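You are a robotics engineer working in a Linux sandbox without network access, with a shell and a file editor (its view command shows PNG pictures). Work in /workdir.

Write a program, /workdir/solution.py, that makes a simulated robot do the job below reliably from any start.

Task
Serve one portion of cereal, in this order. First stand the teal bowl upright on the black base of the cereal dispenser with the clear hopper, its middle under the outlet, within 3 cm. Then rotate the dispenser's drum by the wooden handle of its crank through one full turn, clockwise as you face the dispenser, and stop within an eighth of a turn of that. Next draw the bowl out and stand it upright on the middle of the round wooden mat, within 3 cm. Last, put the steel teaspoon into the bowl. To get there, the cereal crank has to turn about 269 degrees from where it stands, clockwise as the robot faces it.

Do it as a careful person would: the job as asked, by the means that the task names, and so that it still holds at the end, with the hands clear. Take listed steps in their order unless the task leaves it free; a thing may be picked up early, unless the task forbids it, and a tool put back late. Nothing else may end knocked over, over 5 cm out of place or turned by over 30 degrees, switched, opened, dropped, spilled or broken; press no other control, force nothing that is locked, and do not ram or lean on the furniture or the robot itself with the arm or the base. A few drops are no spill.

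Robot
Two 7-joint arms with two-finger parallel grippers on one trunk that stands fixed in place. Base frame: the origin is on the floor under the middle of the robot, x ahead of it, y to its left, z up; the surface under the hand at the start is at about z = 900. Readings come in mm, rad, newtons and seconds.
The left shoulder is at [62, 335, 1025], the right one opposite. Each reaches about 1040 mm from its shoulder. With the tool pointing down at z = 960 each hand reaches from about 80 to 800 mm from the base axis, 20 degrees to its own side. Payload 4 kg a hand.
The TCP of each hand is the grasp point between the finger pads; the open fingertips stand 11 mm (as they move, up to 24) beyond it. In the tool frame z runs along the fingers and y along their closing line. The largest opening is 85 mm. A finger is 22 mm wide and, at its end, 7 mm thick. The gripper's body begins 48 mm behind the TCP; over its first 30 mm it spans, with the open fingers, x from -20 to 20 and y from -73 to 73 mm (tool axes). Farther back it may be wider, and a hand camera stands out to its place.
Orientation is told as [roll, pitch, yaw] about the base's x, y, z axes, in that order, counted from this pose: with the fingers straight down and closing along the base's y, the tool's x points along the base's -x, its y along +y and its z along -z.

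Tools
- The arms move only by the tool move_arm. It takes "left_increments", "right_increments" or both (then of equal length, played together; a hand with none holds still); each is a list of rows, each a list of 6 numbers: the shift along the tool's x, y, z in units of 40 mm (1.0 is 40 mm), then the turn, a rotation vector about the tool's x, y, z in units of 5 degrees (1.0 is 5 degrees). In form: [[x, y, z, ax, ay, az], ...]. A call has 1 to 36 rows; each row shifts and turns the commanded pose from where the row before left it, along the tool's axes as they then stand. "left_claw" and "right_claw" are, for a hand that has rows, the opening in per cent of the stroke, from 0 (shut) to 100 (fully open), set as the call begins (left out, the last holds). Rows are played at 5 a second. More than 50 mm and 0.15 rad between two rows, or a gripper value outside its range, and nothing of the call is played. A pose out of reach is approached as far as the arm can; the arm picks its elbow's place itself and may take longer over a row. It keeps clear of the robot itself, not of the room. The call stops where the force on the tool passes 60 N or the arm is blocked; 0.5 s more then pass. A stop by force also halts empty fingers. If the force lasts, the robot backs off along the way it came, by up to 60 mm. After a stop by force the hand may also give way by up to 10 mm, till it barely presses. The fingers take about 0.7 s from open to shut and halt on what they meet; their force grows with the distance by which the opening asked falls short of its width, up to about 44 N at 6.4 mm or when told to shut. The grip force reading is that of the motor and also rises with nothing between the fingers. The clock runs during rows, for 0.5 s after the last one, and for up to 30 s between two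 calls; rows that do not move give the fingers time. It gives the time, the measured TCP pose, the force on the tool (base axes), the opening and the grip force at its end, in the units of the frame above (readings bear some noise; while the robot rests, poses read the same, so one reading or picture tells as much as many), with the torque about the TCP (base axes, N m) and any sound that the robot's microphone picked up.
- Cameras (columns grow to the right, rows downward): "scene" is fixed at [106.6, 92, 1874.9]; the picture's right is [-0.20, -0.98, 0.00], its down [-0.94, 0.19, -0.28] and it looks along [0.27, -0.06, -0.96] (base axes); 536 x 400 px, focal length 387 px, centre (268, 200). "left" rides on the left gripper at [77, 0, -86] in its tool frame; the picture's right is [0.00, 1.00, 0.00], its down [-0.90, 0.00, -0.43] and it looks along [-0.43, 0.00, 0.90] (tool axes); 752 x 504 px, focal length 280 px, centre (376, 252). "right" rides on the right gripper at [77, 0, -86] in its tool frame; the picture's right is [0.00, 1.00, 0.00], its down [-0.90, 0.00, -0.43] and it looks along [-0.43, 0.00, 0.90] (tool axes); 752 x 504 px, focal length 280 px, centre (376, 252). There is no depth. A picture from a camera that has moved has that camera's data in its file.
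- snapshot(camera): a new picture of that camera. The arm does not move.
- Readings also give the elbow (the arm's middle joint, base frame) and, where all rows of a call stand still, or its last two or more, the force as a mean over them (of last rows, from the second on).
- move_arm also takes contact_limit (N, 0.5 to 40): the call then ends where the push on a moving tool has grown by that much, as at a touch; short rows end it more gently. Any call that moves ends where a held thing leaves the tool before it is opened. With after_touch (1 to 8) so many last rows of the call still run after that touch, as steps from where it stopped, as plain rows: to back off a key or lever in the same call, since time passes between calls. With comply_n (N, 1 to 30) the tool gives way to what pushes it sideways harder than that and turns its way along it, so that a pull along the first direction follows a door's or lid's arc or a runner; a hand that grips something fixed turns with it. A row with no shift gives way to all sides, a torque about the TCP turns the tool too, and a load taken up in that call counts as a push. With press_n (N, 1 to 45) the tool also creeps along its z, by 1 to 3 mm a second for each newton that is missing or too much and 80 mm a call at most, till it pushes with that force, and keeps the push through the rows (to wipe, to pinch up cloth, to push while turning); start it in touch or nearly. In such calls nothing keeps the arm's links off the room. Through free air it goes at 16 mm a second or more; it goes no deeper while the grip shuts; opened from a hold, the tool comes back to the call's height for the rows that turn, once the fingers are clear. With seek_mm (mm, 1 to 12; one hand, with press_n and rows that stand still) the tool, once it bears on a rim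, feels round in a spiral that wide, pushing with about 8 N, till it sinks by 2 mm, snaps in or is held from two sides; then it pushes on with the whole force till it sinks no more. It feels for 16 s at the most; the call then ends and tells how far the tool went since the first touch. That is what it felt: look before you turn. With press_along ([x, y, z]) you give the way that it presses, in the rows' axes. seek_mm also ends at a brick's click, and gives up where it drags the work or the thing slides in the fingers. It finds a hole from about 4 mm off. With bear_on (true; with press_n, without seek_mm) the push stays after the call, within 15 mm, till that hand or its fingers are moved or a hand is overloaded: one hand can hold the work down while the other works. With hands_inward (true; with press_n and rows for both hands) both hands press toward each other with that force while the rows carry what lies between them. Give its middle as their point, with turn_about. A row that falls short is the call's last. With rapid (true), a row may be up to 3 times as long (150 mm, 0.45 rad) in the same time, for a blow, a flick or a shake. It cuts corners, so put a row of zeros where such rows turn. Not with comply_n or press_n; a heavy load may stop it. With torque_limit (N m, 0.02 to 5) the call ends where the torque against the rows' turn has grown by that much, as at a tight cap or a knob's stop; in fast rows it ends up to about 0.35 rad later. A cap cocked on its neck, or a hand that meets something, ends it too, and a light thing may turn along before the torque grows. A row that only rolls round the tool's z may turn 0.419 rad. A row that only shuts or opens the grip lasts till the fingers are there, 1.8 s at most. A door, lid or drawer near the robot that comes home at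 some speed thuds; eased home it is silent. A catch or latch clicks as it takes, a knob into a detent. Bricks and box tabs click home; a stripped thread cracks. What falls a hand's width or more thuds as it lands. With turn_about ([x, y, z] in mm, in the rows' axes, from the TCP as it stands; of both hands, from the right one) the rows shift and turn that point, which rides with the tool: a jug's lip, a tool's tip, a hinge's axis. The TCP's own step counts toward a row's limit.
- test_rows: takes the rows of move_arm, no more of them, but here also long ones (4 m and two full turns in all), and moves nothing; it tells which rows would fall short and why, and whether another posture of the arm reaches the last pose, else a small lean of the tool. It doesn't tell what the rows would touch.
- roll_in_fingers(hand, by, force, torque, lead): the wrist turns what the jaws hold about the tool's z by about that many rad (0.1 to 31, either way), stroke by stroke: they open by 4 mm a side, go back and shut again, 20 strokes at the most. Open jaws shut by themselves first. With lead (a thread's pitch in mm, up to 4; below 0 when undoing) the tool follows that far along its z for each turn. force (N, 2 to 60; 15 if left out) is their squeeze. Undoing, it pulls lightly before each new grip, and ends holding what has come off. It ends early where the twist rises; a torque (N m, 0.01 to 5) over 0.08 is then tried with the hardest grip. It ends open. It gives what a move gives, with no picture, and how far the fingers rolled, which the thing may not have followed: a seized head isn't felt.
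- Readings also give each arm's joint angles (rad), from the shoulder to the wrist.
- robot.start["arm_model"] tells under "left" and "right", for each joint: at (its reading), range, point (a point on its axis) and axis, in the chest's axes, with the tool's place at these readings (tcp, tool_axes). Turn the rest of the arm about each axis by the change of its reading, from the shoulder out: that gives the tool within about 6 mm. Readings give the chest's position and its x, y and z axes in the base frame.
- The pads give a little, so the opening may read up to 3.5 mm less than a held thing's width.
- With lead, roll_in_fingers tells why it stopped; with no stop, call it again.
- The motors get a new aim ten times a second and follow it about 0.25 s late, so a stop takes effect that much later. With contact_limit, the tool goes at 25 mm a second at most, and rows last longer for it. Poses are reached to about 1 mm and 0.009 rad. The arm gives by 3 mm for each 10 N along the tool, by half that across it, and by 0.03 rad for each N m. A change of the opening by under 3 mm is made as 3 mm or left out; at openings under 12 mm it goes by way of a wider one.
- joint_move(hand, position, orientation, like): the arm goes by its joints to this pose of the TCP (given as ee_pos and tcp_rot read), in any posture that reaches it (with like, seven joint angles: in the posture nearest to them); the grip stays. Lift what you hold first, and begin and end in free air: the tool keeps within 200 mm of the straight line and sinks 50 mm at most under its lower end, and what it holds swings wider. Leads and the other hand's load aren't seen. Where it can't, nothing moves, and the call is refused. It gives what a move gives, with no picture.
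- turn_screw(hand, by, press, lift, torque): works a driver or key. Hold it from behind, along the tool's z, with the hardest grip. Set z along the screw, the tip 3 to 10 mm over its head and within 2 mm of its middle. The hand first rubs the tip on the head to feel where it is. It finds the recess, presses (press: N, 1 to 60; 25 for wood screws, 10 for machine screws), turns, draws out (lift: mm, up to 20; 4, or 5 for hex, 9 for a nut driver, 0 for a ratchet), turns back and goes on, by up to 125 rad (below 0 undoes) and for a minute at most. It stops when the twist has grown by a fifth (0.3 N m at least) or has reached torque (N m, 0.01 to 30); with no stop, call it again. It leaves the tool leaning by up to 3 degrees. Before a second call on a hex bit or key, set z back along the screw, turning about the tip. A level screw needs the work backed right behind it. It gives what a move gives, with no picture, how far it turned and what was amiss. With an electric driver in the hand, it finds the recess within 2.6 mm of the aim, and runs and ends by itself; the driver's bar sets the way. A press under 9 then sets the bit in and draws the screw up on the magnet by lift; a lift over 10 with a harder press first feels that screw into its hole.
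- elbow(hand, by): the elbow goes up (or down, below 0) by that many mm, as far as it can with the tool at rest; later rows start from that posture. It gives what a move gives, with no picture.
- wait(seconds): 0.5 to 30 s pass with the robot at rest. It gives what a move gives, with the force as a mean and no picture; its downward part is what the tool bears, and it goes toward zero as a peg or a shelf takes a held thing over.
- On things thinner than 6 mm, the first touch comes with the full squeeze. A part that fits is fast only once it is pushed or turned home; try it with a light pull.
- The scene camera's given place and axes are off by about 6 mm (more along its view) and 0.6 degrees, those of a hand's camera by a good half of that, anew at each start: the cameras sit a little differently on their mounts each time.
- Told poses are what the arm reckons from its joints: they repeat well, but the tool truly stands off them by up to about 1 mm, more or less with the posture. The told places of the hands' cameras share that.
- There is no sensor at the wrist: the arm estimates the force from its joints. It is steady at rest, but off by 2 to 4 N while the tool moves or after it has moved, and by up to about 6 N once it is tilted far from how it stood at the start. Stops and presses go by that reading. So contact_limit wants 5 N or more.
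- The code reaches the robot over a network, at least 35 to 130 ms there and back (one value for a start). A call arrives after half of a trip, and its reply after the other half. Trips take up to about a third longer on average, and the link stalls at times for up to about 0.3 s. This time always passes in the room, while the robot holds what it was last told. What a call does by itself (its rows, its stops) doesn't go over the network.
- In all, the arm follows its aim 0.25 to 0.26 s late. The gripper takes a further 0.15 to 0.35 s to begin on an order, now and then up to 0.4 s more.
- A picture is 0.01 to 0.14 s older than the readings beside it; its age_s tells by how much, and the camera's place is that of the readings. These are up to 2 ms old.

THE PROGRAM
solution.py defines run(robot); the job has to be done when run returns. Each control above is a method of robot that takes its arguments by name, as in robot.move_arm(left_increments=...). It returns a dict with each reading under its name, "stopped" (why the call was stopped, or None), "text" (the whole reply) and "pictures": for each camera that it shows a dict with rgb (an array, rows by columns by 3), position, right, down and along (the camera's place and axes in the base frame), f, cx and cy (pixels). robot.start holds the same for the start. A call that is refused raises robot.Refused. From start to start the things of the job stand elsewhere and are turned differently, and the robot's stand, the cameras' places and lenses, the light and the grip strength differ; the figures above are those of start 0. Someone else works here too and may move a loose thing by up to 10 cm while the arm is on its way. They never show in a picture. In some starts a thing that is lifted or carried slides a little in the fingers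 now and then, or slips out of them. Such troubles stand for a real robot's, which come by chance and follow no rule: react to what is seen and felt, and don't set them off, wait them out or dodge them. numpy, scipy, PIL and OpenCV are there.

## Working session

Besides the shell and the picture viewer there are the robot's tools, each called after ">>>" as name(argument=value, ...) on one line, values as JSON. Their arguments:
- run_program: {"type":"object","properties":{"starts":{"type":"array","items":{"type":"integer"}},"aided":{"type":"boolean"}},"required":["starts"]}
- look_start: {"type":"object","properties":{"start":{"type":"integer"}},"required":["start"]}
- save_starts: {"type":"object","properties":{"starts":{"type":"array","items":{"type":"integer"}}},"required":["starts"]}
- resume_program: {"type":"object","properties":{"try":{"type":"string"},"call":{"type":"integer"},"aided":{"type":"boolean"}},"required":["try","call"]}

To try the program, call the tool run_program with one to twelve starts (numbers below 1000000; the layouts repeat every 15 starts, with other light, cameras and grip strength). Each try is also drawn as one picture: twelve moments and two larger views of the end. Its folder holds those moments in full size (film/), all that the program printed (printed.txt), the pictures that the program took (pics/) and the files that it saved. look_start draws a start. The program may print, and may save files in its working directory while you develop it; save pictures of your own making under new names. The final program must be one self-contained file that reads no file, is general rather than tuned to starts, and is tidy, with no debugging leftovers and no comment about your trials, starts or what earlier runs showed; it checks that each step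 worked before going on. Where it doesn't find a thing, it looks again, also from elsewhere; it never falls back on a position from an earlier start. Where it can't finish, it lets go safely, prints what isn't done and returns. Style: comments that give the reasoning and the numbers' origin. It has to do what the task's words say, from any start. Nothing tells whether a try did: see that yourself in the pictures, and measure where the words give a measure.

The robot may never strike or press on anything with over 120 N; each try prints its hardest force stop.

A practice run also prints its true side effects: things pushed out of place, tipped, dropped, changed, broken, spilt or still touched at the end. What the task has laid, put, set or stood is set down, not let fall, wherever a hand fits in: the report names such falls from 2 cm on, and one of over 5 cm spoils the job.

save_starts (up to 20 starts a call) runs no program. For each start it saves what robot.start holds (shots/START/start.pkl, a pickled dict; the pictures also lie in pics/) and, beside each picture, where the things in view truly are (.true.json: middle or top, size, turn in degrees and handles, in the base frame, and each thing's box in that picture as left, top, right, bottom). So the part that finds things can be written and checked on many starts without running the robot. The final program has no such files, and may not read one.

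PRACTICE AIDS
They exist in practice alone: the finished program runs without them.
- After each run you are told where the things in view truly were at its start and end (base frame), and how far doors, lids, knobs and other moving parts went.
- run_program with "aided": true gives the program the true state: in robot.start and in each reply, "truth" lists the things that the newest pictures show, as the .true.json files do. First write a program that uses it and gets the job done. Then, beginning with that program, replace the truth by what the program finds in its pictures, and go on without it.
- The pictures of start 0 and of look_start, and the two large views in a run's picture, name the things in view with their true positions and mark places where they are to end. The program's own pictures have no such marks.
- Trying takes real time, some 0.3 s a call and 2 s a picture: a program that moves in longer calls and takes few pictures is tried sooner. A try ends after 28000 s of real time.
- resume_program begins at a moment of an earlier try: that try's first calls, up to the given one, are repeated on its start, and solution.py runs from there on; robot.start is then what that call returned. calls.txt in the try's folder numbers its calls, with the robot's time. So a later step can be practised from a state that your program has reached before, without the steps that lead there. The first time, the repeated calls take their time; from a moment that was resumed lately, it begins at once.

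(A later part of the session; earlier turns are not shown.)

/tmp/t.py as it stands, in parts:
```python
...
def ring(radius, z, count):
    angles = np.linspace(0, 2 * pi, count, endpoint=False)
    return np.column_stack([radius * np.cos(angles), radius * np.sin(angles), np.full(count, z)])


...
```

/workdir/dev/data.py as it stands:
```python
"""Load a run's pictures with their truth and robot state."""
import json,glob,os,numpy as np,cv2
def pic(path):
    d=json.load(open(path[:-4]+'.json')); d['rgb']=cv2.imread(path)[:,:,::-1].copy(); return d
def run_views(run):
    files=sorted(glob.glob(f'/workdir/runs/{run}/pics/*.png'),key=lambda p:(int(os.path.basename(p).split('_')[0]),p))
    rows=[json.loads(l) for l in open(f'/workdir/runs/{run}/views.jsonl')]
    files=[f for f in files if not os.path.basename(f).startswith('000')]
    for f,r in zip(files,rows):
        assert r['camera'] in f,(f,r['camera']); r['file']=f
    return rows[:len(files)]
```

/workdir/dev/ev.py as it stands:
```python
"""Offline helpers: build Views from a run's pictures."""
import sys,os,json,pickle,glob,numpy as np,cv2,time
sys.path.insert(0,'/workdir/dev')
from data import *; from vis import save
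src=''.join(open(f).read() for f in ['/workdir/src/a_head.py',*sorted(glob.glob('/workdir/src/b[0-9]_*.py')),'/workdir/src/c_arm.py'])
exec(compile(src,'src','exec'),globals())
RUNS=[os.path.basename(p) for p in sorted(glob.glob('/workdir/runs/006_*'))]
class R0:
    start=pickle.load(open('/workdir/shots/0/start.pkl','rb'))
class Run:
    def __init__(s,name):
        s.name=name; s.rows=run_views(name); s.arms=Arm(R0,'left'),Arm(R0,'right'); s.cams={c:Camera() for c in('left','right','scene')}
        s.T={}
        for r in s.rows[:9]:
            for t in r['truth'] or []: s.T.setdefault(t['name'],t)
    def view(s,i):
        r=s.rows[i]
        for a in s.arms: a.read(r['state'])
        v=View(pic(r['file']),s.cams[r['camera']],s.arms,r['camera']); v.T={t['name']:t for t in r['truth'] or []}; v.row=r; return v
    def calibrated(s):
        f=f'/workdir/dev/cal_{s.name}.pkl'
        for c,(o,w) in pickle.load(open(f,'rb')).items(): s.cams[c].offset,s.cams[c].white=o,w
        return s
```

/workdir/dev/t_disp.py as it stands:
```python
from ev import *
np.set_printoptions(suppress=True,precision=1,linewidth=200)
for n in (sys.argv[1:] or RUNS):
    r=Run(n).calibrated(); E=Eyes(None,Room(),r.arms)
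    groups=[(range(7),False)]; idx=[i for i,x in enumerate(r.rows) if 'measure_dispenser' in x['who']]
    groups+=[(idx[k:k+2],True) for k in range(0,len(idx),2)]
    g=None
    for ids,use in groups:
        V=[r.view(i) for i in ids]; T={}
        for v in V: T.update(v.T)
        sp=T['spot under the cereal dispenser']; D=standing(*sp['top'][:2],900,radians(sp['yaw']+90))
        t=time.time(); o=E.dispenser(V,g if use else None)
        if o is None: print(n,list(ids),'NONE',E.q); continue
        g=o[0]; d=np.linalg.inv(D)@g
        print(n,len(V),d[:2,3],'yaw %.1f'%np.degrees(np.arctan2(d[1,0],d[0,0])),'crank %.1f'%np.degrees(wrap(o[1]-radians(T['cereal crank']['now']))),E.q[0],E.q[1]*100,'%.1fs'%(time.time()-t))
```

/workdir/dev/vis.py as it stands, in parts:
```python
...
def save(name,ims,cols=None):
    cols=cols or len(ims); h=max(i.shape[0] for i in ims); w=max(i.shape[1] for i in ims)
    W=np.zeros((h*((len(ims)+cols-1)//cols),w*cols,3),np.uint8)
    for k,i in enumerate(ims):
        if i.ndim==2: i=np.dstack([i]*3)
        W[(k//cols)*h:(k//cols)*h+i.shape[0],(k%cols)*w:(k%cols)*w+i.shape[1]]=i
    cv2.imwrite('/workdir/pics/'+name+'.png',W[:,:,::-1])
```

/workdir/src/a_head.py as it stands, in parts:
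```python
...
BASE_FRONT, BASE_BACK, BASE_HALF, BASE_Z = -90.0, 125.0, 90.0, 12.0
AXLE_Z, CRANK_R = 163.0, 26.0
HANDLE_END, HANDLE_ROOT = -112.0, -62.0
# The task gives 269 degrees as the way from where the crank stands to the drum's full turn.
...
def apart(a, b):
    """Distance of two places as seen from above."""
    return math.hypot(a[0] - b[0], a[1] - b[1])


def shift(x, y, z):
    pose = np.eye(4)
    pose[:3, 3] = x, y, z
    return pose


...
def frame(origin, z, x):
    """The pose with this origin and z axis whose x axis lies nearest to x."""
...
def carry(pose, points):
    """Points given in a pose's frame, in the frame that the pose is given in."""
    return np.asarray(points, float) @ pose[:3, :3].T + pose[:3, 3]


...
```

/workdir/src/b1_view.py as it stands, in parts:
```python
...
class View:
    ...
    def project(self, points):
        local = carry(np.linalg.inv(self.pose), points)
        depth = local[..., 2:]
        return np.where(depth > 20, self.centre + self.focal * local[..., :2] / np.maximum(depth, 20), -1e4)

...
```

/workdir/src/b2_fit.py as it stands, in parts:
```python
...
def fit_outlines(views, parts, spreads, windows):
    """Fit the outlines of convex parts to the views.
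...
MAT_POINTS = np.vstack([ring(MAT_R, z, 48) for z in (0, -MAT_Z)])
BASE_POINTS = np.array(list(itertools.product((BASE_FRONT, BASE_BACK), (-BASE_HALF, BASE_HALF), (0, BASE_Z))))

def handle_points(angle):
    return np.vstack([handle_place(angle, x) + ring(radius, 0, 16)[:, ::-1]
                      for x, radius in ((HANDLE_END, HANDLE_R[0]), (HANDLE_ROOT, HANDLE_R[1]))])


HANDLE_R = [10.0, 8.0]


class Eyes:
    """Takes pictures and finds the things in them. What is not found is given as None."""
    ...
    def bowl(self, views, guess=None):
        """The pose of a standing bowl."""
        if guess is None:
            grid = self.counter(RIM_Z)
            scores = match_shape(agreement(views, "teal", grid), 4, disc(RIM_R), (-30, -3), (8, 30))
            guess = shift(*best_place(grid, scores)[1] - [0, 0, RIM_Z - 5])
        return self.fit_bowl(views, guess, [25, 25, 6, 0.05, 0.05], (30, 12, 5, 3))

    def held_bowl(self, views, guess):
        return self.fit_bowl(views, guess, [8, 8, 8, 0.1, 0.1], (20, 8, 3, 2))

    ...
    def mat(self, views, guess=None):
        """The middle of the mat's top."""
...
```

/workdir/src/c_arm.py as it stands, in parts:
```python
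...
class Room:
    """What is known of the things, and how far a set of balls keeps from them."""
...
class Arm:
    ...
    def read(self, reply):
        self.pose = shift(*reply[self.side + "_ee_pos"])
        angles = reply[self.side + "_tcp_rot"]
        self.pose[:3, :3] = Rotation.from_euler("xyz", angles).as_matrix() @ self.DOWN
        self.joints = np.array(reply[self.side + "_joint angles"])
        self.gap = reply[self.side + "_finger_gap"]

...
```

View /workdir/pics/m.png

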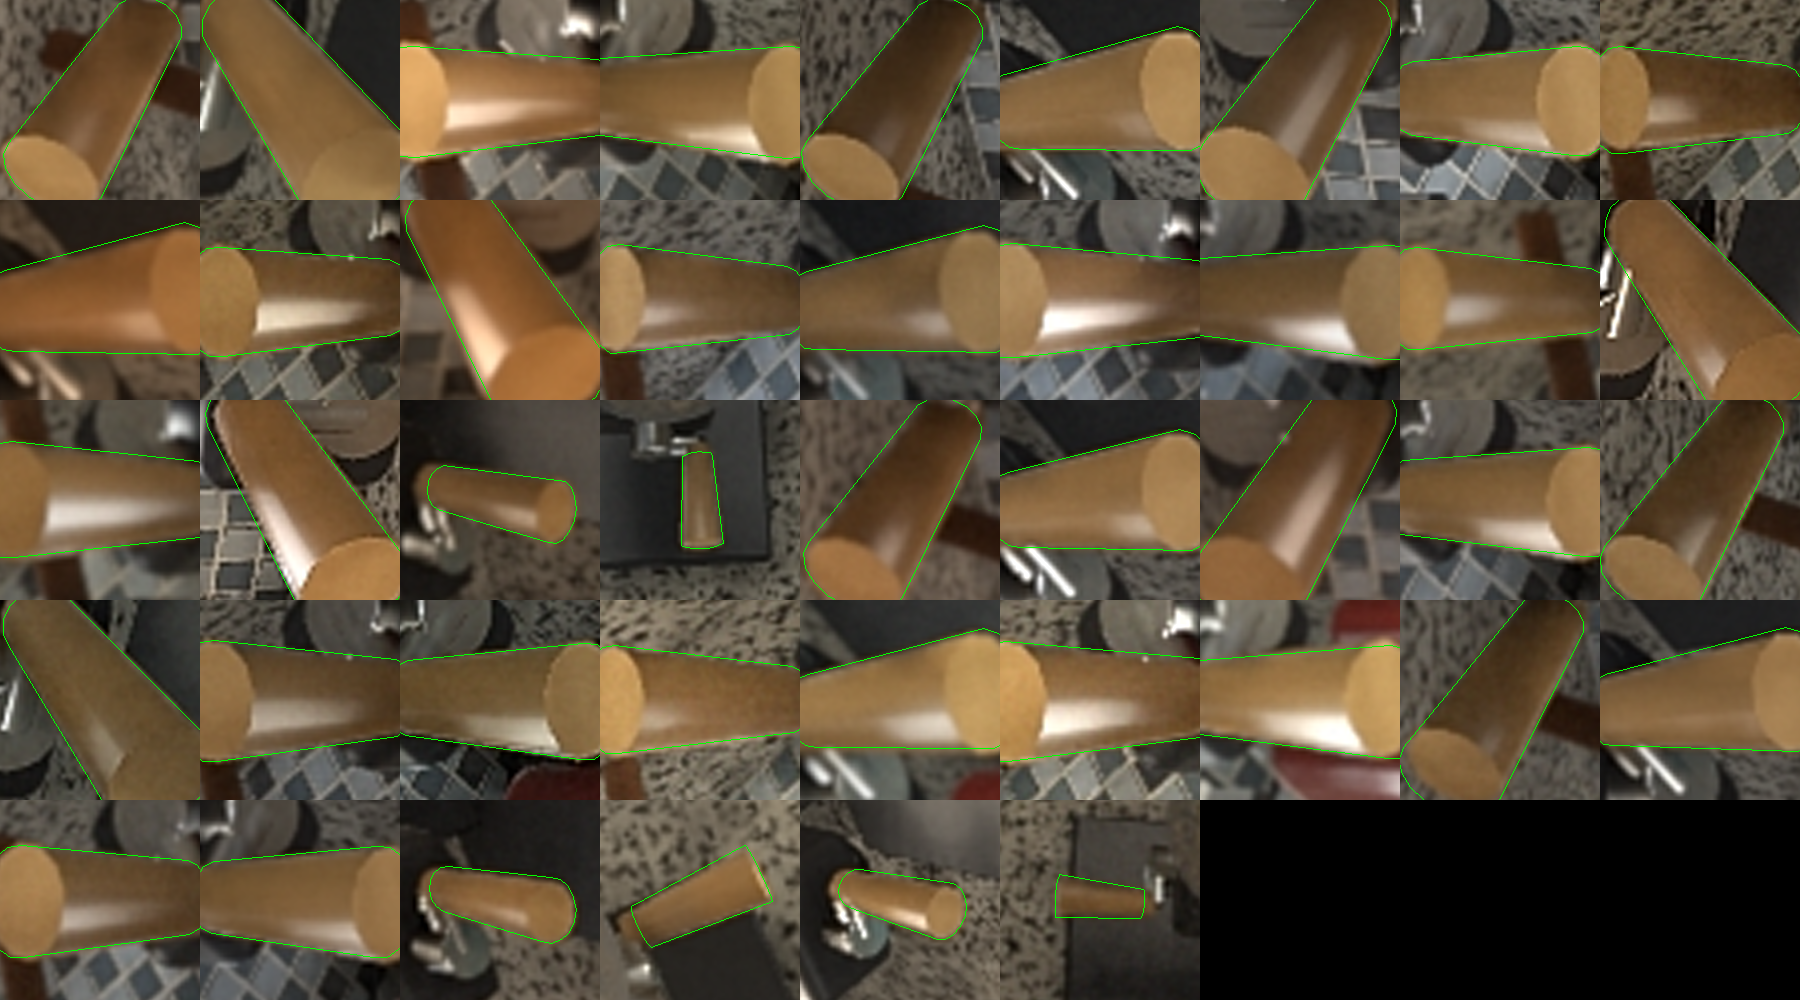

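```bash
cd /workdir; python3 - <<'E'
s=open('src/a_head.py').read()
s=s.replace("HANDLE_END, HANDLE_ROOT = -112.0, -62.0","HANDLE_END, HANDLE_ROOT = -112.0, -55.0\nHANDLE_RADII = 11.8, 8.6  # at its end and at its root")
open('src/a_head.py','w').write(s)
s=open('src/b2_fit.py').read()
s=s.replace("HANDLE_R = [10.0, 8.0]\n\n\n","").replace("((HANDLE_END, HANDLE_R[0]), (HANDLE_ROOT, HANDLE_R[1]))","zip((HANDLE_END, HANDLE_ROOT), HANDLE_RADII)")
s=s.replace("BASE_POINTS = np.array(list(itertools.product((BASE_FRONT, BASE_BACK), (-BASE_HALF, BASE_HALF), (0, BASE_Z))))","# The base's top edge is rounded, which takes 3 mm off its outline.\nBASE_POINTS = np.array(list(itertools.product((BASE_FRONT, BASE_BACK), (-BASE_HALF, BASE_HALF), (0, BASE_Z - 3))))")
open('src/b2_fit.py','w').write(s)
E
cd dev; python3 t_disp.py | cut -c7-; cat > t_bowl.py <<'E'
from ev import *
np.set_printoptions(suppress=True,precision=1,linewidth=200)
def groups(r):
    rows=r.rows; i=7; out=[]
    while i<len(rows):
        w=rows[i]['who']
        if 'measure_dispenser' in w or 'spoon_into_bowl look_at' in w: k=2
        elif [x['camera'] for x in rows[i:i+3]]==['left','right','scene']: k=3
        else: k=1
        out.append((w.split()[-1],list(range(i,min(i+k,len(rows)))))); i+=k
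    return out
if __name__=='__main__':
  ALL={}
  for n in (sys.argv[1:] or RUNS):
    r=Run(n).calibrated(); E=Eyes(None,Room(),r.arms)
    for w,ids in groups(r):
        if w in('turn_crank','<lambda>') or (w=='spoon_into_bowl' and len(ids)<3): continue
        V=[r.view(i) for i in ids]; T={}
        for v in V: T.update(v.T)
        b=T.get('cereal bowl')
        if not b: continue
        if w=='bowl_in_hand':
            v=V[0]; arm=r.arms[v.side=='right']; tool=arm.pose
            G=lambda side: frame(np.array([64.6,0,47.3])+11*np.array([sin(WALL_LEAN),0,cos(WALL_LEAN)]),-np.array([sin(WALL_LEAN),0,cos(WALL_LEAN)]),side*Y)
            g=min([tool@np.linalg.inv(G(s)) for s in (1,-1)],key=lambda g:np.linalg.norm(g[:3,3]-b['centre'])); o=E.held_bowl(V,g)
        elif w=='move_bowl': o=E.bowl(V,shift(*np.array(b['centre'])+[6,-5,-29.5]))
        elif w=='renew': o=False
        else: o=E.bowl(V)
        if o is None: print(n,w,ids,'NONE',E.q)
        elif o is not False:
            e=np.append(carry(o,[0,0,29.5])-b['centre'],np.degrees(np.arccos(o[2,2]))-b['tilt']); ALL.setdefault(w,[]).append(np.append(e,[E.q[0][0],E.q[1][0]*100]))
            if abs(e).max()>3: print(n,w,ids,e,E.q[0],E.q[1]*100)
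        if len(ids)==3 and 'trivet' in T:
            m=np.array(T['trivet']['centre'])+[0,0,5.]; on=apart(m,b['centre'])<60
            o=E.mat(V,m+[3,-3,0] if on or w=='renew' else None); k='mat-under' if on else 'mat'
            if o is None: print(n,k,w,ids,'NONE',E.q)
            else:
                ALL.setdefault(k,[]).append(np.append(o-m,[0,E.q[0][0],E.q[1][0]*100]))
                if abs(o-m).max()>3: print(n,k,w,ids,o-m,E.q)
  for k,a in ALL.items(): a=np.array(a); print(k,len(a),'mean',a.mean(0),'sd',a.std(0),'min',a.min(0)[4:])
E
python3 t_bowl.py
```

```text
art16 7 [1.9 0.2] yaw 0.2 crank 0.2 [523. 182.] [71.3 78.8] 0.6s
art16 2 [2.1 1.3] yaw 0.4 crank -0.0 [170.  83.] [70.8 76.1] 0.1s
art16 2 [2.2 1.9] yaw 0.4 crank -0.9 [124.  82.] [70.1 78.1] 0.1s
art16 2 [1.9 1.7] yaw 0.3 crank 2.0 [127.  64.] [72.6 62.1] 0.1s
art17 7 [0.7 1.3] yaw 0.1 crank -0.5 [547. 130.] [82.6 86.7] 0.6s
art17 2 [1.5 1.2] yaw 0.2 crank 1.4 [178.  86.] [74.2 83.5] 0.1s
art17 2 [2.4 0.6] yaw 0.2 crank -0.8 [134.  71.] [74.4 71.7] 0.1s
art17 2 [1.6 0.8] yaw 0.2 crank -1.0 [143.  93.] [83.6 86.1] 0.1s
art18 7 [ 2.5 -1. ] yaw 0.1 crank -1.1 [462. 113.] [78.6 79. ] 0.6s
art18 2 [ 0.9 -0.7] yaw 0.0 crank 0.7 [168.  79.] [70.  78.2] 0.1s
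art18 2 [ 1.9 -0.6] yaw -0.3 crank -0.3 [149.  75.] [82.8 74.3] 0.1s
art18 2 [ 1.9 -0.2] yaw 0.3 crank 0.2 [143.  71.] [82.7 65.7] 0.1s
art20 7 [-0.3  0.9] yaw 0.3 crank 0.3 [488. 173.] [70.1 91.5] 0.6s
art20 2 [-0.   0.6] yaw 0.3 crank 2.0 [141.  84.] [58.8 81.6] 0.1s
art20 2 [-0.3  0.9] yaw 0.1 crank 0.2 [97. 72.] [53.9 69.9] 0.1s
art20 2 [0.1 2.4] yaw -0.2 crank 4.2 [95. 85.] [54.6 81. ] 0.1s
art21 7 [-0.8  0.3] yaw 0.1 crank -0.1 [398. 129.] [69.  92.1] 0.6s
art21 2 [-0.3  0.8] yaw 0.5 crank -0.0 [140.  82.] [58.3 79.6] 0.1s
art21 2 [-1.   0.6] yaw 0.2 crank -0.8 [114.  94.] [64.  90.4] 0.1s
art21 2 [-0.6  1. ] yaw -0.0 crank 2.1 [120.  72.] [69.  67.3] 0.1s
art22 7 [2.1 0.2] yaw 0.0 crank 0.5 [355. 153.] [54.7 92.2] 0.6s
art23 7 [1.1 1.7] yaw 0.4 crank 1.6 [512. 161.] [76.8 86.1] 0.6s
art23 2 [1.7 1.3] yaw 0.6 crank 1.3 [140.  79.] [58.3 76.7] 0.1s
art23 2 [1.8 1.8] yaw 0.6 crank -0.3 [118.  66.] [66.3 66. ] 0.1s
art23 2 [1.2 2.1] yaw 0.1 crank 3.8 [101.  67.] [58.7 65. ] 0.1s
art24 7 [-0.3  0.3] yaw 0.1 crank 0.6 [496. 171.] [71.4 90. ] 0.6s
art24 2 [-0.6 -0.3] yaw -0.1 crank 0.8 [159. 103.] [66.2 93.6] 0.1s
art24 2 [0.4 0.8] yaw 0.0 crank -0.2 [131.  96.] [73.2 93.2] 0.1s
art24 2 [-0.2  1.2] yaw -0.1 crank -0.4 [142.  77.] [81.6 72.6] 0.1s
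art25 7 [0.8 0.2] yaw 0.1 crank 3.0 [407. 174.] [56.1 89.7] 0.6s
art25 2 [1.9 0.7] yaw 0.3 crank 2.4 [137.  73.] [58.1 70.2] 0.1s
art25 2 [2.5 1.6] yaw -0.0 crank 1.5 [113.  67.] [63.1 65. ] 0.1s
art25 2 [2.3 2. ] yaw -0.2 crank 5.3 [115.  75.] [66.1 70.8] 0.1s
art26 7 [-0.5 -0.9] yaw 0.1 crank -1.4 [475. 129.] [79.3 84.3] 0.6s
art26 2 [ 0.  -0.4] yaw 0.0 crank -1.1 [146.  82.] [60.8 81.2] 0.1s
art26 2 [-0.7 -0.4] yaw -0.3 crank -2.0 [86. 93.] [49.4 94.9] 0.1s
art26 2 [-1.   0.1] yaw -0.4 crank 4.4 [99. 65.] [57.2 67. ] 0.1s
art27 7 [-0.1 -0.7] yaw 0.3 crank -2.0 [397. 120.] [71.4 82.8] 0.6s
art29 7 [ 1.3 -0.9] yaw 0.1 crank 3.8 [374. 128.] [59.4 85.9] 0.6s
006_start16 find [9, 10, 11] [-2.8 -1.8  4.   2.5] [105.] [69.1]
006_start16 move_bowl [12] [ 4.   1.1 -4.1  0.4] [102.] [96.2]
006_start16 move_bowl [13] [ 3.3  0.8 -3.2  0.3] [70.] [71.4]
006_start16 bowl_in_hand [14] [ 9.  -1.3 -4.6  1.7] [49.] [62.8]
006_start16 bowl_in_hand [15] [ 9.5 -2.9 -2.4 -0.2] [54.] [69.2]
006_start16 bowl_in_hand [19] [-2.5  3.2 -0.4 -0.3] [70.] [93.3]
006_start16 look_at [20, 21] [ 0.7  0.5 -3.8  2.9] [160.] [72.4]
006_start16 look_at [24, 25] [ 0.6  0.5 -3.8  2.9] [178.] [82.]
006_start16 find [26, 27, 28] [ 3.1  0.1 -5.7  0.7] [116.] [69.5]
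006_start16 find [29, 30, 31] [ 3.1  0.1 -5.8  0.7] [118.] [70.7]
006_start16 move_bowl [32] [-3.4 -2.  -1.3  1.3] [72.] [72.]
006_start16 bowl_in_hand [34] [-4.3 -2.3 -1.3  0.6] [67.] [94.4]
006_start16 bowl_in_hand [35] [ 7.9  3.3 -3.6  1.3] [57.] [76.]
006_start16 mat renew [36, 37, 38] NONE (array([17.]), array([1.]))
006_start16 bowl_in_hand [39] [ 5.4  2.7 -4.3  1. ] [48.] [65.8]
006_start16 check_mat [40, 41, 42] [ 0.4 -1.1 -8.2  1.2] [115.] [67.3]
006_start16 spoon_into_bowl [43, 44, 45] [ 0.5 -1.1 -8.2  1.1] [116.] [67.8]
006_start16 spoon_into_bowl [49, 50, 51] [ 0.4 -1.  -8.1  1.2] [122.] [71.8]
006_start16 spoon_into_bowl [55, 56, 57] [ 0.7 -1.1 -8.7  1. ] [119.] [69.6]
006_start16 spoon_into_bowl [61, 62, 63] [ 0.3 -1.  -8.1  1.2] [120.] [70.6]
006_start16 spoon_into_bowl [67, 68, 69] [ 0.4 -1.2 -8.2  1. ] [117.] [68.4]
006_start16 spoon_into_bowl [73, 74, 75] [ 0.4 -1.  -8.   1.2] [126.] [74.1]
006_start16 look_at [84, 85] [ 1.6  1.9 -5.7  1.4] [187.] [77.9]
006_start17 look_at [7, 8] [ 0.3  0.5 -3.6  0.5] [106.] [57.3]
006_start17 bowl_in_hand [19] [-3.9  1.9 -0.4  0.5] [68.] [91.9]
006_start17 look_at [20, 21] [ 1.9  0.6 -4.8  3.1] [159.] [74.]
006_start17 look_at [24, 25] [ 2.8  1.1 -5.1  3.9] [182.] [83.1]
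006_start17 find [26, 27, 28] [ 2.   1.4 -6.1  1.3] [129.] [75.9]
006_start17 find [29, 30, 31] [ 2.1  1.4 -6.2  1.5] [127.] [74.7]
006_start17 bowl_in_hand [34] [-4.7  1.8 -0.9  0.7] [66.] [94.3]
006_start17 bowl_in_hand [40] [ 2.2  5.2 -1.1  1.4] [40.] [54.8]
006_start17 check_mat [41, 42, 43] [-1.1  0.5 -7.3  1.4] [179.] [84.4]
006_start17 spoon_into_bowl [44, 45, 46] [-1.  -0.5 -5.8  2. ] [182.] [85.8]
006_start17 spoon_into_bowl [50, 51, 52] [-1.1 -0.7 -5.9  2.1] [182.] [85.4]
006_start17 look_at [63, 64] [ 1.1  0.4 -4.   0.4] [201.] [83.8]
006_start18 look_at [7, 8] [ 1.2 -0.3 -4.2  0.7] [142.] [70.]
006_start18 find [9, 10, 11] [ 2.1 -0.4 -3.6  1.1] [146.] [74.9]
006_start18 move_bowl [12] [ 3.2  0.3 -2.4  0.2] [100.] [96.2]
006_start18 move_bowl [17] [ 3.1  0.3 -2.5  0.3] [100.] [96.2]
006_start18 bowl_in_hand [24] [-3.9  2.7  1.   0.4] [62.] [86.1]
006_start18 look_at [25, 26] [ 3.  -1.6 -5.1  3.8] [159.] [74.]
006_start18 look_at [29, 30] [ 2.8 -0.9 -4.4  3.7] [183.] [83.6]
006_start18 find [31, 32, 33] [ 3.7 -1.9 -5.1  2.3] [135.] [75.8]
006_start18 find [34, 35, 36] [ 3.6 -1.9 -5.   2.3] [133.] [74.7]
006_start18 bowl_in_hand [39] [-5.7  1.8  0.7 -0.1] [67.] [97.1]
006_start18 bowl_in_hand [40] [ 7.5 -3.7 -1.4 -0.2] [52.] [71.2]
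006_start18 bowl_in_hand [44] [ 8.5  1.5 -3.8  0.7] [59.] [80.8]
006_start18 check_mat [45, 46, 47] [ 1.2 -1.  -4.7  1.6] [140.] [73.3]
006_start18 spoon_into_bowl [48, 49, 50] [ 1.2 -1.  -4.6  1.6] [141.] [73.8]
006_start18 look_at [59, 60] [ 2.1 -0.5 -3.3  1.2] [203.] [84.6]
006_start20 look_at [7, 8] [-0.7 -3.5  0.5  1.2] [36.] [51.4]
006_start20 move_bowl [12] [ 3.7  1.2 -5.6  0.4] [105.] [99.1]
006_start20 move_bowl [13] [ 3.6  1.2 -3.1  0.8] [82.] [82.]
006_start20 bowl_in_hand [14] [ 9.9 -1.2 -5.8  1.5] [67.] [85.9]
006_start20 bowl_in_hand [15] [ 8.1 -2.4 -2.9 -0.2] [62.] [79.5]
006_start20 look_at [20, 21] [ 1.7  0.1 -5.2  1.5] [142.] [65.7]
006_start20 look_at [24, 25] [ 2.4  1.1 -3.1  2. ] [147.] [68.4]
006_start20 find [26, 27, 28] [ 0.2  0.5 -5.7  1.4] [100.] [64.1]
006_start20 find [29, 30, 31] [ 0.1  0.7 -5.8  1.5] [99.] [63.5]
006_start20 bowl_in_hand [34] [-3.8 -1.2 -1.1  0.6] [70.] [92.1]
006_start20 bowl_in_hand [35] [ 3.1  3.8 -1.4  0.5] [54.] [63.5]
006_start20 bowl_in_hand [36] [ 6.3  9.9 -5.7 -1. ] [65.] [76.5]
006_start20 bowl_in_hand [40] [ 2.4  9.8 -5.  -1.4] [56.] [66.7]
006_start20 check_mat [41, 42, 43] [-0.5 -1.5 -7.9  1.3] [112.] [84.8]
006_start20 spoon_into_bowl [44, 45, 46] [-0.5 -1.6 -7.9  1.3] [113.] [85.6]
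006_start20 spoon_into_bowl [52, 53, 54] [-0.6 -1.6 -7.9  1.2] [107.] [80.5]
006_start20 spoon_into_bowl [58, 59, 60] [-0.7 -1.7 -8.2  1.3] [109.] [82.6]
006_start20 spoon_into_bowl [64, 65, 66] [-0.6 -1.4 -7.9  1.6] [103.] [78.]
006_start20 look_at [75, 76] [ 2.5  0.6 -8.4  2.5] [162.] [67.5]
006_start21 mat find [9, 10, 11] NONE (array([6.]), array([0.3]))
006_start21 move_bowl [12] [ 1.2  1.2 -4.3  1. ] [99.] [91.7]
006_start21 move_bowl [13] [ 1.4  0.9 -3.   0.4] [81.] [79.4]
006_start21 bowl_in_hand [14] [ 6.5 -3.5 -4.6  1.4] [72.] [91.1]
006_start21 bowl_in_hand [15] [ 3.3 -5.7 -2.1 -0.8] [61.] [76.2]
006_start21 bowl_in_hand [19] [ 0.5  4.2 -1.4  0.3] [75.] [97.4]
006_start21 look_at [20, 21] [ 1.2  0.4 -4.9  3.1] [161.] [73.9]
006_start21 look_at [24, 25] [ 1.1  0.6 -5.2  3.3] [177.] [81.2]
006_start21 find [26, 27, 28] [ 0.7 -0.3 -5.3  0.5] [125.] [64.4]
006_start21 find [29, 30, 31] [ 1.2 -0.5 -5.5  0.1] [126.] [65.6]
006_start21 move_bowl [32] [ 0.1  4.5 -1.7  1.2] [65.] [63.7]
006_start21 move_bowl [33] [ 0.   4.6 -1.3  1.2] [66.] [65.3]
006_start21 bowl_in_hand [34] [ 0.2  4.3 -0.9  0.6] [74.] [94.9]
006_start21 bowl_in_hand [35] [ 3.5 -8.3 -3.1  0.3] [62.] [75.6]
006_start21 bowl_in_hand [39] [ 5.  -2.5 -3.8 -0.1] [60.] [75.]
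006_start21 check_mat [40, 41, 42] [-2.   0.8 -0.1  3.1] [162.] [88.]
006_start21 spoon_into_bowl [43, 44, 45] [-1.9  0.7 -0.4  3.1] [161.] [87.5]
006_start21 look_at [54, 55] [ 1.   0.2 -5.8  1. ] [212.] [88.3]
006_start23 look_at [7, 8] [ 1.7 -3.7  2.4  3.6] [92.] [55.1]
006_start23 find [9, 10, 11] [ 2.1  1.3 -4.9  1.7] [149.] [74.1]
006_start23 move_bowl [12] [ 3.3  0.9 -5.7  0.4] [102.] [98.1]
006_start23 move_bowl [13] [ 3.1  1.  -4.3  0.3] [65.] [66.3]
006_start23 bowl_in_hand [14] [ 9.6 -0.5 -6.7  0.4] [51.] [66.2]
006_start23 look_at [20, 21] [ 0.7 -0.5 -4.2  2.7] [147.] [68.7]
006_start23 look_at [24, 25] [ 0.8 -0.1 -4.1  3. ] [159.] [72.9]
006_start23 find [26, 27, 28] [-0.5  0.  -6.6  0.4] [83.] [53.9]
006_start23 find [29, 30, 31] [-0.4  0.  -6.5  0.1] [85.] [55.6]
006_start23 bowl_in_hand [34] [-3.2  2.4 -1.7  0.6] [70.] [95.9]
006_start23 bowl_in_hand [35] [ 9.  -2.1 -1.3 -1.7] [42.] [55.3]
006_start23 check_mat [40, 41, 42] [ 0.5 -2.2 -8.7  1.6] [125.] [76.7]
006_start23 spoon_into_bowl [43, 44, 45] [ 0.5 -2.1 -8.7  1.7] [125.] [76.7]
006_start23 look_at [54, 55] [ 0.7  1.7 -4.5  2.1] [154.] [64.2]
006_start24 find [9, 10, 11] [ 0.3  1.1 -3.8  1.1] [154.] [73.3]
006_start24 move_bowl [12] [ 0.2  0.1 -3.8  0.5] [105.] [98.1]
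006_start24 bowl_in_hand [14] [ 7.8 -1.4 -6.2  0.6] [54.] [70.1]
006_start24 bowl_in_hand [19] [-5.1  2.1 -0.3  0.2] [68.] [91.9]
006_start24 look_at [20, 21] [-0.2  0.8 -3.9  3.3] [156.] [71.2]
006_start24 look_at [24, 25] [ 0.2  1.5 -5.6  3.3] [174.] [79.8]
006_start24 find [26, 27, 28] [-1.3 -0.3 -5.5  1.9] [115.] [64.2]
006_start24 find [29, 30, 31] [-1.4 -0.2 -5.2  1.8] [119.] [66.5]
006_start24 move_bowl [32] [-4.1 -1.4 -0.8  0.9] [80.] [79.2]
006_start24 move_bowl [33] [-3.1 -0.3 -1.7  1.2] [73.] [72.3]
006_start24 bowl_in_hand [34] [-4.9 -2.2 -0.7  0.3] [69.] [94.5]
006_start24 bowl_in_hand [39] [ 6.6  8.7 -5.3  1.4] [69.] [88.5]
006_start24 check_mat [40, 41, 42] [ 0.2  0.2 -5.5  1.6] [166.] [82.2]
006_start24 spoon_into_bowl [43, 44, 45] [ 0.1  0.  -5.5  1.7] [167.] [82.7]
006_start24 spoon_into_bowl [49, 50, 51] [ 0.2 -0.3 -6.   1.6] [156.] [80.]
006_start24 look_at [60, 61] [ 0.5  0.5 -3.5  1. ] [191.] [79.6]
006_start25 look_at [7, 8] [ 3.4  1.  -2.6  2.3] [107.] [66.9]
006_start25 find [9, 10, 11] [-2.5  0.1  1.6  4.3] [147.] [67.7]
006_start25 move_bowl [12] [ 3.2  1.7 -5.6  0.4] [98.] [93.3]
006_start25 move_bowl [13] [ 3.4  1.6 -4.3  0.5] [81.] [81.]
006_start25 bowl_in_hand [14] [10.5  1.7 -7.2 -0.3] [61.] [78.2]
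006_start25 bowl_in_hand [15] [ 4.1 -0.4 -2.2 -1.3] [48.] [61.5]
006_start25 look_at [20, 21] [ 1.   0.3 -4.4  2.6] [142.] [64.5]
006_start25 look_at [24, 25] [ 0.8  0.4 -3.9  2.9] [161.] [73.2]
006_start25 find [26, 27, 28] [-0.5 -0.2 -5.7  2.2] [118.] [65.9]
006_start25 find [29, 30, 31] [-0.5 -0.2 -5.5  2.4] [117.] [65.4]
006_start25 move_bowl [32] [-0.3  0.5 -4.3  2. ] [84.] [83.2]
006_start25 move_bowl [33] [ 0.7  1.4 -4.9  2.2] [82.] [80.4]
006_start25 bowl_in_hand [34] [-3.2 -0.5 -2.6  1.2] [66.] [89.2]
006_start25 bowl_in_hand [35] [ 2.1  3.2 -1.2 -1.7] [35.] [45.5]
006_start25 bowl_in_hand [36] [ 1.8  3.1 -3.2  1. ] [46.] [60.5]
006_start25 bowl_in_hand [40] [ 6.4  8.5 -6.7  0.7] [55.] [71.4]
006_start25 check_mat [41, 42, 43] [ 0.  -2.1 -5.7  3.7] [174.] [80.9]
006_start25 spoon_into_bowl [44, 45, 46] [ 0.1 -2.1 -5.5  3.8] [174.] [80.9]
006_start25 look_at [55, 56] [ 1.4  1.2 -5.2  1.4] [143.] [59.6]
006_start26 look_at [7, 8] [-0.5  1.7 -3.1  1.3] [151.] [69.9]
006_start26 find [9, 10, 11] [-3.2 -0.9  0.1  3. ] [162.] [80.6]
006_start26 move_bowl [12] [ 1.5 -1.9 -3.2  1.2] [96.] [93.2]
006_start26 find [14, 15, 16] [-3.2 -1.2  0.8  3. ] [156.] [78.4]
006_start26 bowl_in_hand [19] [ 6.5  0.8 -2.6  1.8] [58.] [76.3]
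006_start26 bowl_in_hand [20] [ 5.6 -2.7 -0.9 -0.4] [53.] [70.7]
006_start26 bowl_in_hand [24] [-7.8  3.3  1.2 -0.2] [67.] [93.1]
006_start26 look_at [25, 26] [ 3.8 -0.7 -6.5  4.3] [127.] [60.5]
006_start26 look_at [29, 30] [ 1.5  0.6 -4.7  2.6] [133.] [63.6]
006_start26 find [31, 32, 33] [-0.  -1.6 -6.6  1.4] [120.] [72.7]
006_start26 find [34, 35, 36] [-0.1 -1.4 -6.1  1.8] [119.] [72.1]
006_start26 find [37, 38, 39] [-0.7 -1.2 -6.1  1.6] [116.] [70.3]
006_start26 find [40, 41, 42] [-1.2 -1.4 -5.7  1.5] [117.] [70.9]
006_start26 find [43, 44, 45] [-0.5 -1.8 -5.7  1.6] [117.] [70.5]
006_start26 find [46, 47, 48] [ 0.  -1.7 -5.9  1.7] [122.] [73.5]
006_start26 find [49, 50, 51] [-0.5 -1.3 -6.1  1.7] [117.] [70.5]
006_start26 find [52, 53, 54] [-0.4 -1.4 -6.1  1.7] [119.] [71.7]
006_start26 find [55, 56, 57] [ 0.3 -1.6 -6.3  2. ] [118.] [71.1]
006_start26 find [58, 59, 60] [-0.3 -1.8 -6.   2. ] [117.] [70.5]
006_start26 find [61, 62, 63] [-0.6 -1.9 -6.1  1.8] [119.] [71.7]
006_start26 find [64, 65, 66] [ 0.1 -1.6 -6.3  2.2] [113.] [68.1]
look_at 35 mean [  1.2   0.1  -3.8   2.3 147.7  71.2] sd [ 1.2  1.3  2.3  1.  39.7  8.8] min [36.  51.4]
find 39 mean [ -0.   -0.5  -4.5   1.7 124.3  70.6] sd [ 1.7  1.1  2.6  0.8 18.4  6. ] min [83.  53.9]
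mat 45 mean [ -0.4   0.2   0.    0.  170.2  96. ] sd [ 0.8  1.1  0.   0.  48.9 11.3] min [46. 58.]
move_bowl 38 mean [ 0.4  0.7 -2.5  0.9 81.9 81.6] sd [ 2.3  1.4  1.6  0.5 15.4 10.5] min [27.  63.7]
bowl_in_hand 54 mean [ 1.9  1.1 -2.1  0.2 58.6 77.5] sd [ 5.   3.5  2.2  0.8  9.7 13.4] min [35.  45.5]
check_mat 8 mean [ -0.1  -0.8  -6.    1.9 146.6  79.7] sd [ 0.9  1.1  2.6  0.9 25.3  6.4] min [112.   67.3]
mat-under 26 mean [ 0.1 -0.8  0.   0.  60.9 91.1] sd [ 1.1  1.1  0.   0.  11.8  5.9] min [45.  76.9]
spoon_into_bowl 18 mean [ -0.1  -1.   -6.9   1.7 135.6  77.9] sd [ 0.8  0.7  2.   0.7 26.5  6.3] min [103.   67.8]
```

```bash
cd /workdir/dev; cat > t_dims2.py <<'E'
from ev import *
from t_bowl import groups
np.set_printoptions(suppress=True,precision=1,linewidth=200)
A=[];ims=[]
Z=[0,8,18,28,38,48,56,59]; R=[30,39,48,55,62,67,70.5,72]
for n in RUNS:
    r=Run(n).calibrated()
    for sel in (0,1):
        V=[r.view(i) for i in (range(min(14,len(r.rows))) if sel==0 else [i for i,x in enumerate(r.rows) if i>19 and i<40 and ('measure_d' in x['who'] or x['who'].endswith(' move_bowl'))])]
        V=[v for v in V if 'cereal bowl' in v.T]
        if not V: continue
        c=V[0].T['cereal bowl']['centre']; V=[v for v in V if np.linalg.norm(np.subtract(v.T['cereal bowl']['centre'],c))<1.5]
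        c=np.array(c)-[0,0,30]
        pts=lambda p: np.vstack([ring(rr+p[i],z+(p[8] if i>=6 else 0),48) for i,(rr,z) in enumerate(zip(R,Z))])+c+[p[9],p[10],0]
        p,ag,sh=fit_outlines(V,[('teal',None,pts)],[4]*9+[2,2],(8,5,3,3)); A.append(p)
        print(n[-2:],len(V),p,sh*100)
        if n[-2:] in('16','20','25'):
          for v in V[-3:]:
            P=v.project(pts(p)); m=P.mean(0); k=270/np.ptp(P,axis=0).max(); M=np.array([[k,0,150-k*m[0]],[0,k,150-k*m[1]]])
            im=cv2.warpAffine(v.rgb,M,(300,300),flags=cv2.INTER_CUBIC); h=cv2.convexHull((P*k+M[:,2]).astype(np.float32)); cv2.polylines(im,[np.int32(h)],True,(255,0,0)); ims.append(im)
print(np.median(A,0),np.median(A,0)[:8]+R); save('m',ims,6)
E
python3 t_dims2.py
```

```text
16 14 [ 0.  -1.1  0.  -5.2  0.  -1.3 -0.7 -1.4 -0.9  1.2  0.1] [80.]
16 6 [ 0.   0.   4.1  3.9 -0.   1.1  0.4 -1.2 -0.8  0.   0. ] [85.5]
17 14 [ 0.  -0.7  0.  -3.6  0.  -0.  -1.4 -0.9 -2.  -0.1  0.2] [78.7]
17 6 [ 0.   0.   5.3  4.8  2.2 -0.  -0.  -0.2 -1.9  1.7  0.7] [84.8]
18 13 [ 0.   0.   1.3  0.  -0.  -2.1 -1.6 -1.1 -2.5  1.6 -0.6] [79.2]
18 6 [ 0.   0.   4.6  4.3  2.1  0.   0.  -0.3 -0.9  1.7 -1.3] [85.]
20 14 [ 0.   0.   0.1  0.  -0.   0.  -0.2 -3.5  0.4  0.7 -0.3] [80.6]
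20 6 [ 0.   0.   3.9  3.8 -0.   0.   0.5 -2.  -0.6  0.6  0.5] [79.]
21 14 [ 0.  -1.1 -0.4 -2.  -0.  -0.  -1.1 -1.2 -1.7 -0.7  0.8] [85.8]
21 6 [ 0.   0.   4.9  4.2  0.   0.   0.6 -1.9 -0.8  0.4  0.7] [85.8]
22 7 [ 0.  -0.6 -0.  -2.1  0.  -1.3 -0.7 -1.  -2.6  0.9 -0.7] [86.9]
23 14 [-1.  -1.1  0.  -1.4 -1.   0.  -0.  -1.5 -1.9  0.6  0.2] [82.2]
23 6 [ 0.   0.   3.2  3.   0.  -0.  -0.2 -2.4 -0.1  0.2 -0.6] [85.4]
24 14 [ 0.  -2.9  0.  -2.8 -0.  -0.9 -0.8 -0.9 -1.8 -1.   0.1] [86.6]
24 6 [ 0.   0.   4.7  4.2  1.7 -0.   0.7 -1.6 -0.8 -0.3  1.1] [86.2]
25 14 [ 0.  -0.5  0.  -2.5 -0.  -1.7 -0.6 -1.6 -1.3  0.9  0.1] [82.6]
25 6 [ 0.   0.   3.3  3.2 -0.   0.   0.  -1.5 -1.1 -0.1  0.1] [86.3]
26 13 [-2.1  0.  -1.5 -0.7 -0.  -1.2 -0.8 -1.  -1.2 -1.5 -0.3] [79.2]
26 4 [ 0.   0.   4.2  5.1  3.4 -0.   0.   0.6 -3.6  0.7  0.3] [61.2]
27 7 [-0.2 -0.2  2.4 -0.  -1.7 -0.  -0.1 -2.2 -1.2 -0.6 -0.7] [83.2]
29 7 [ 0.  -1.3 -0.5 -1.5  0.   0.  -0.3 -4.1  0.9 -0.6 -1.1] [90.3]
[ 0.   0.   1.3  0.  -0.  -0.  -0.2 -1.4 -1.2  0.4  0.1] [30.  39.  49.3 55.  62.  67.  70.3 70.6]
```

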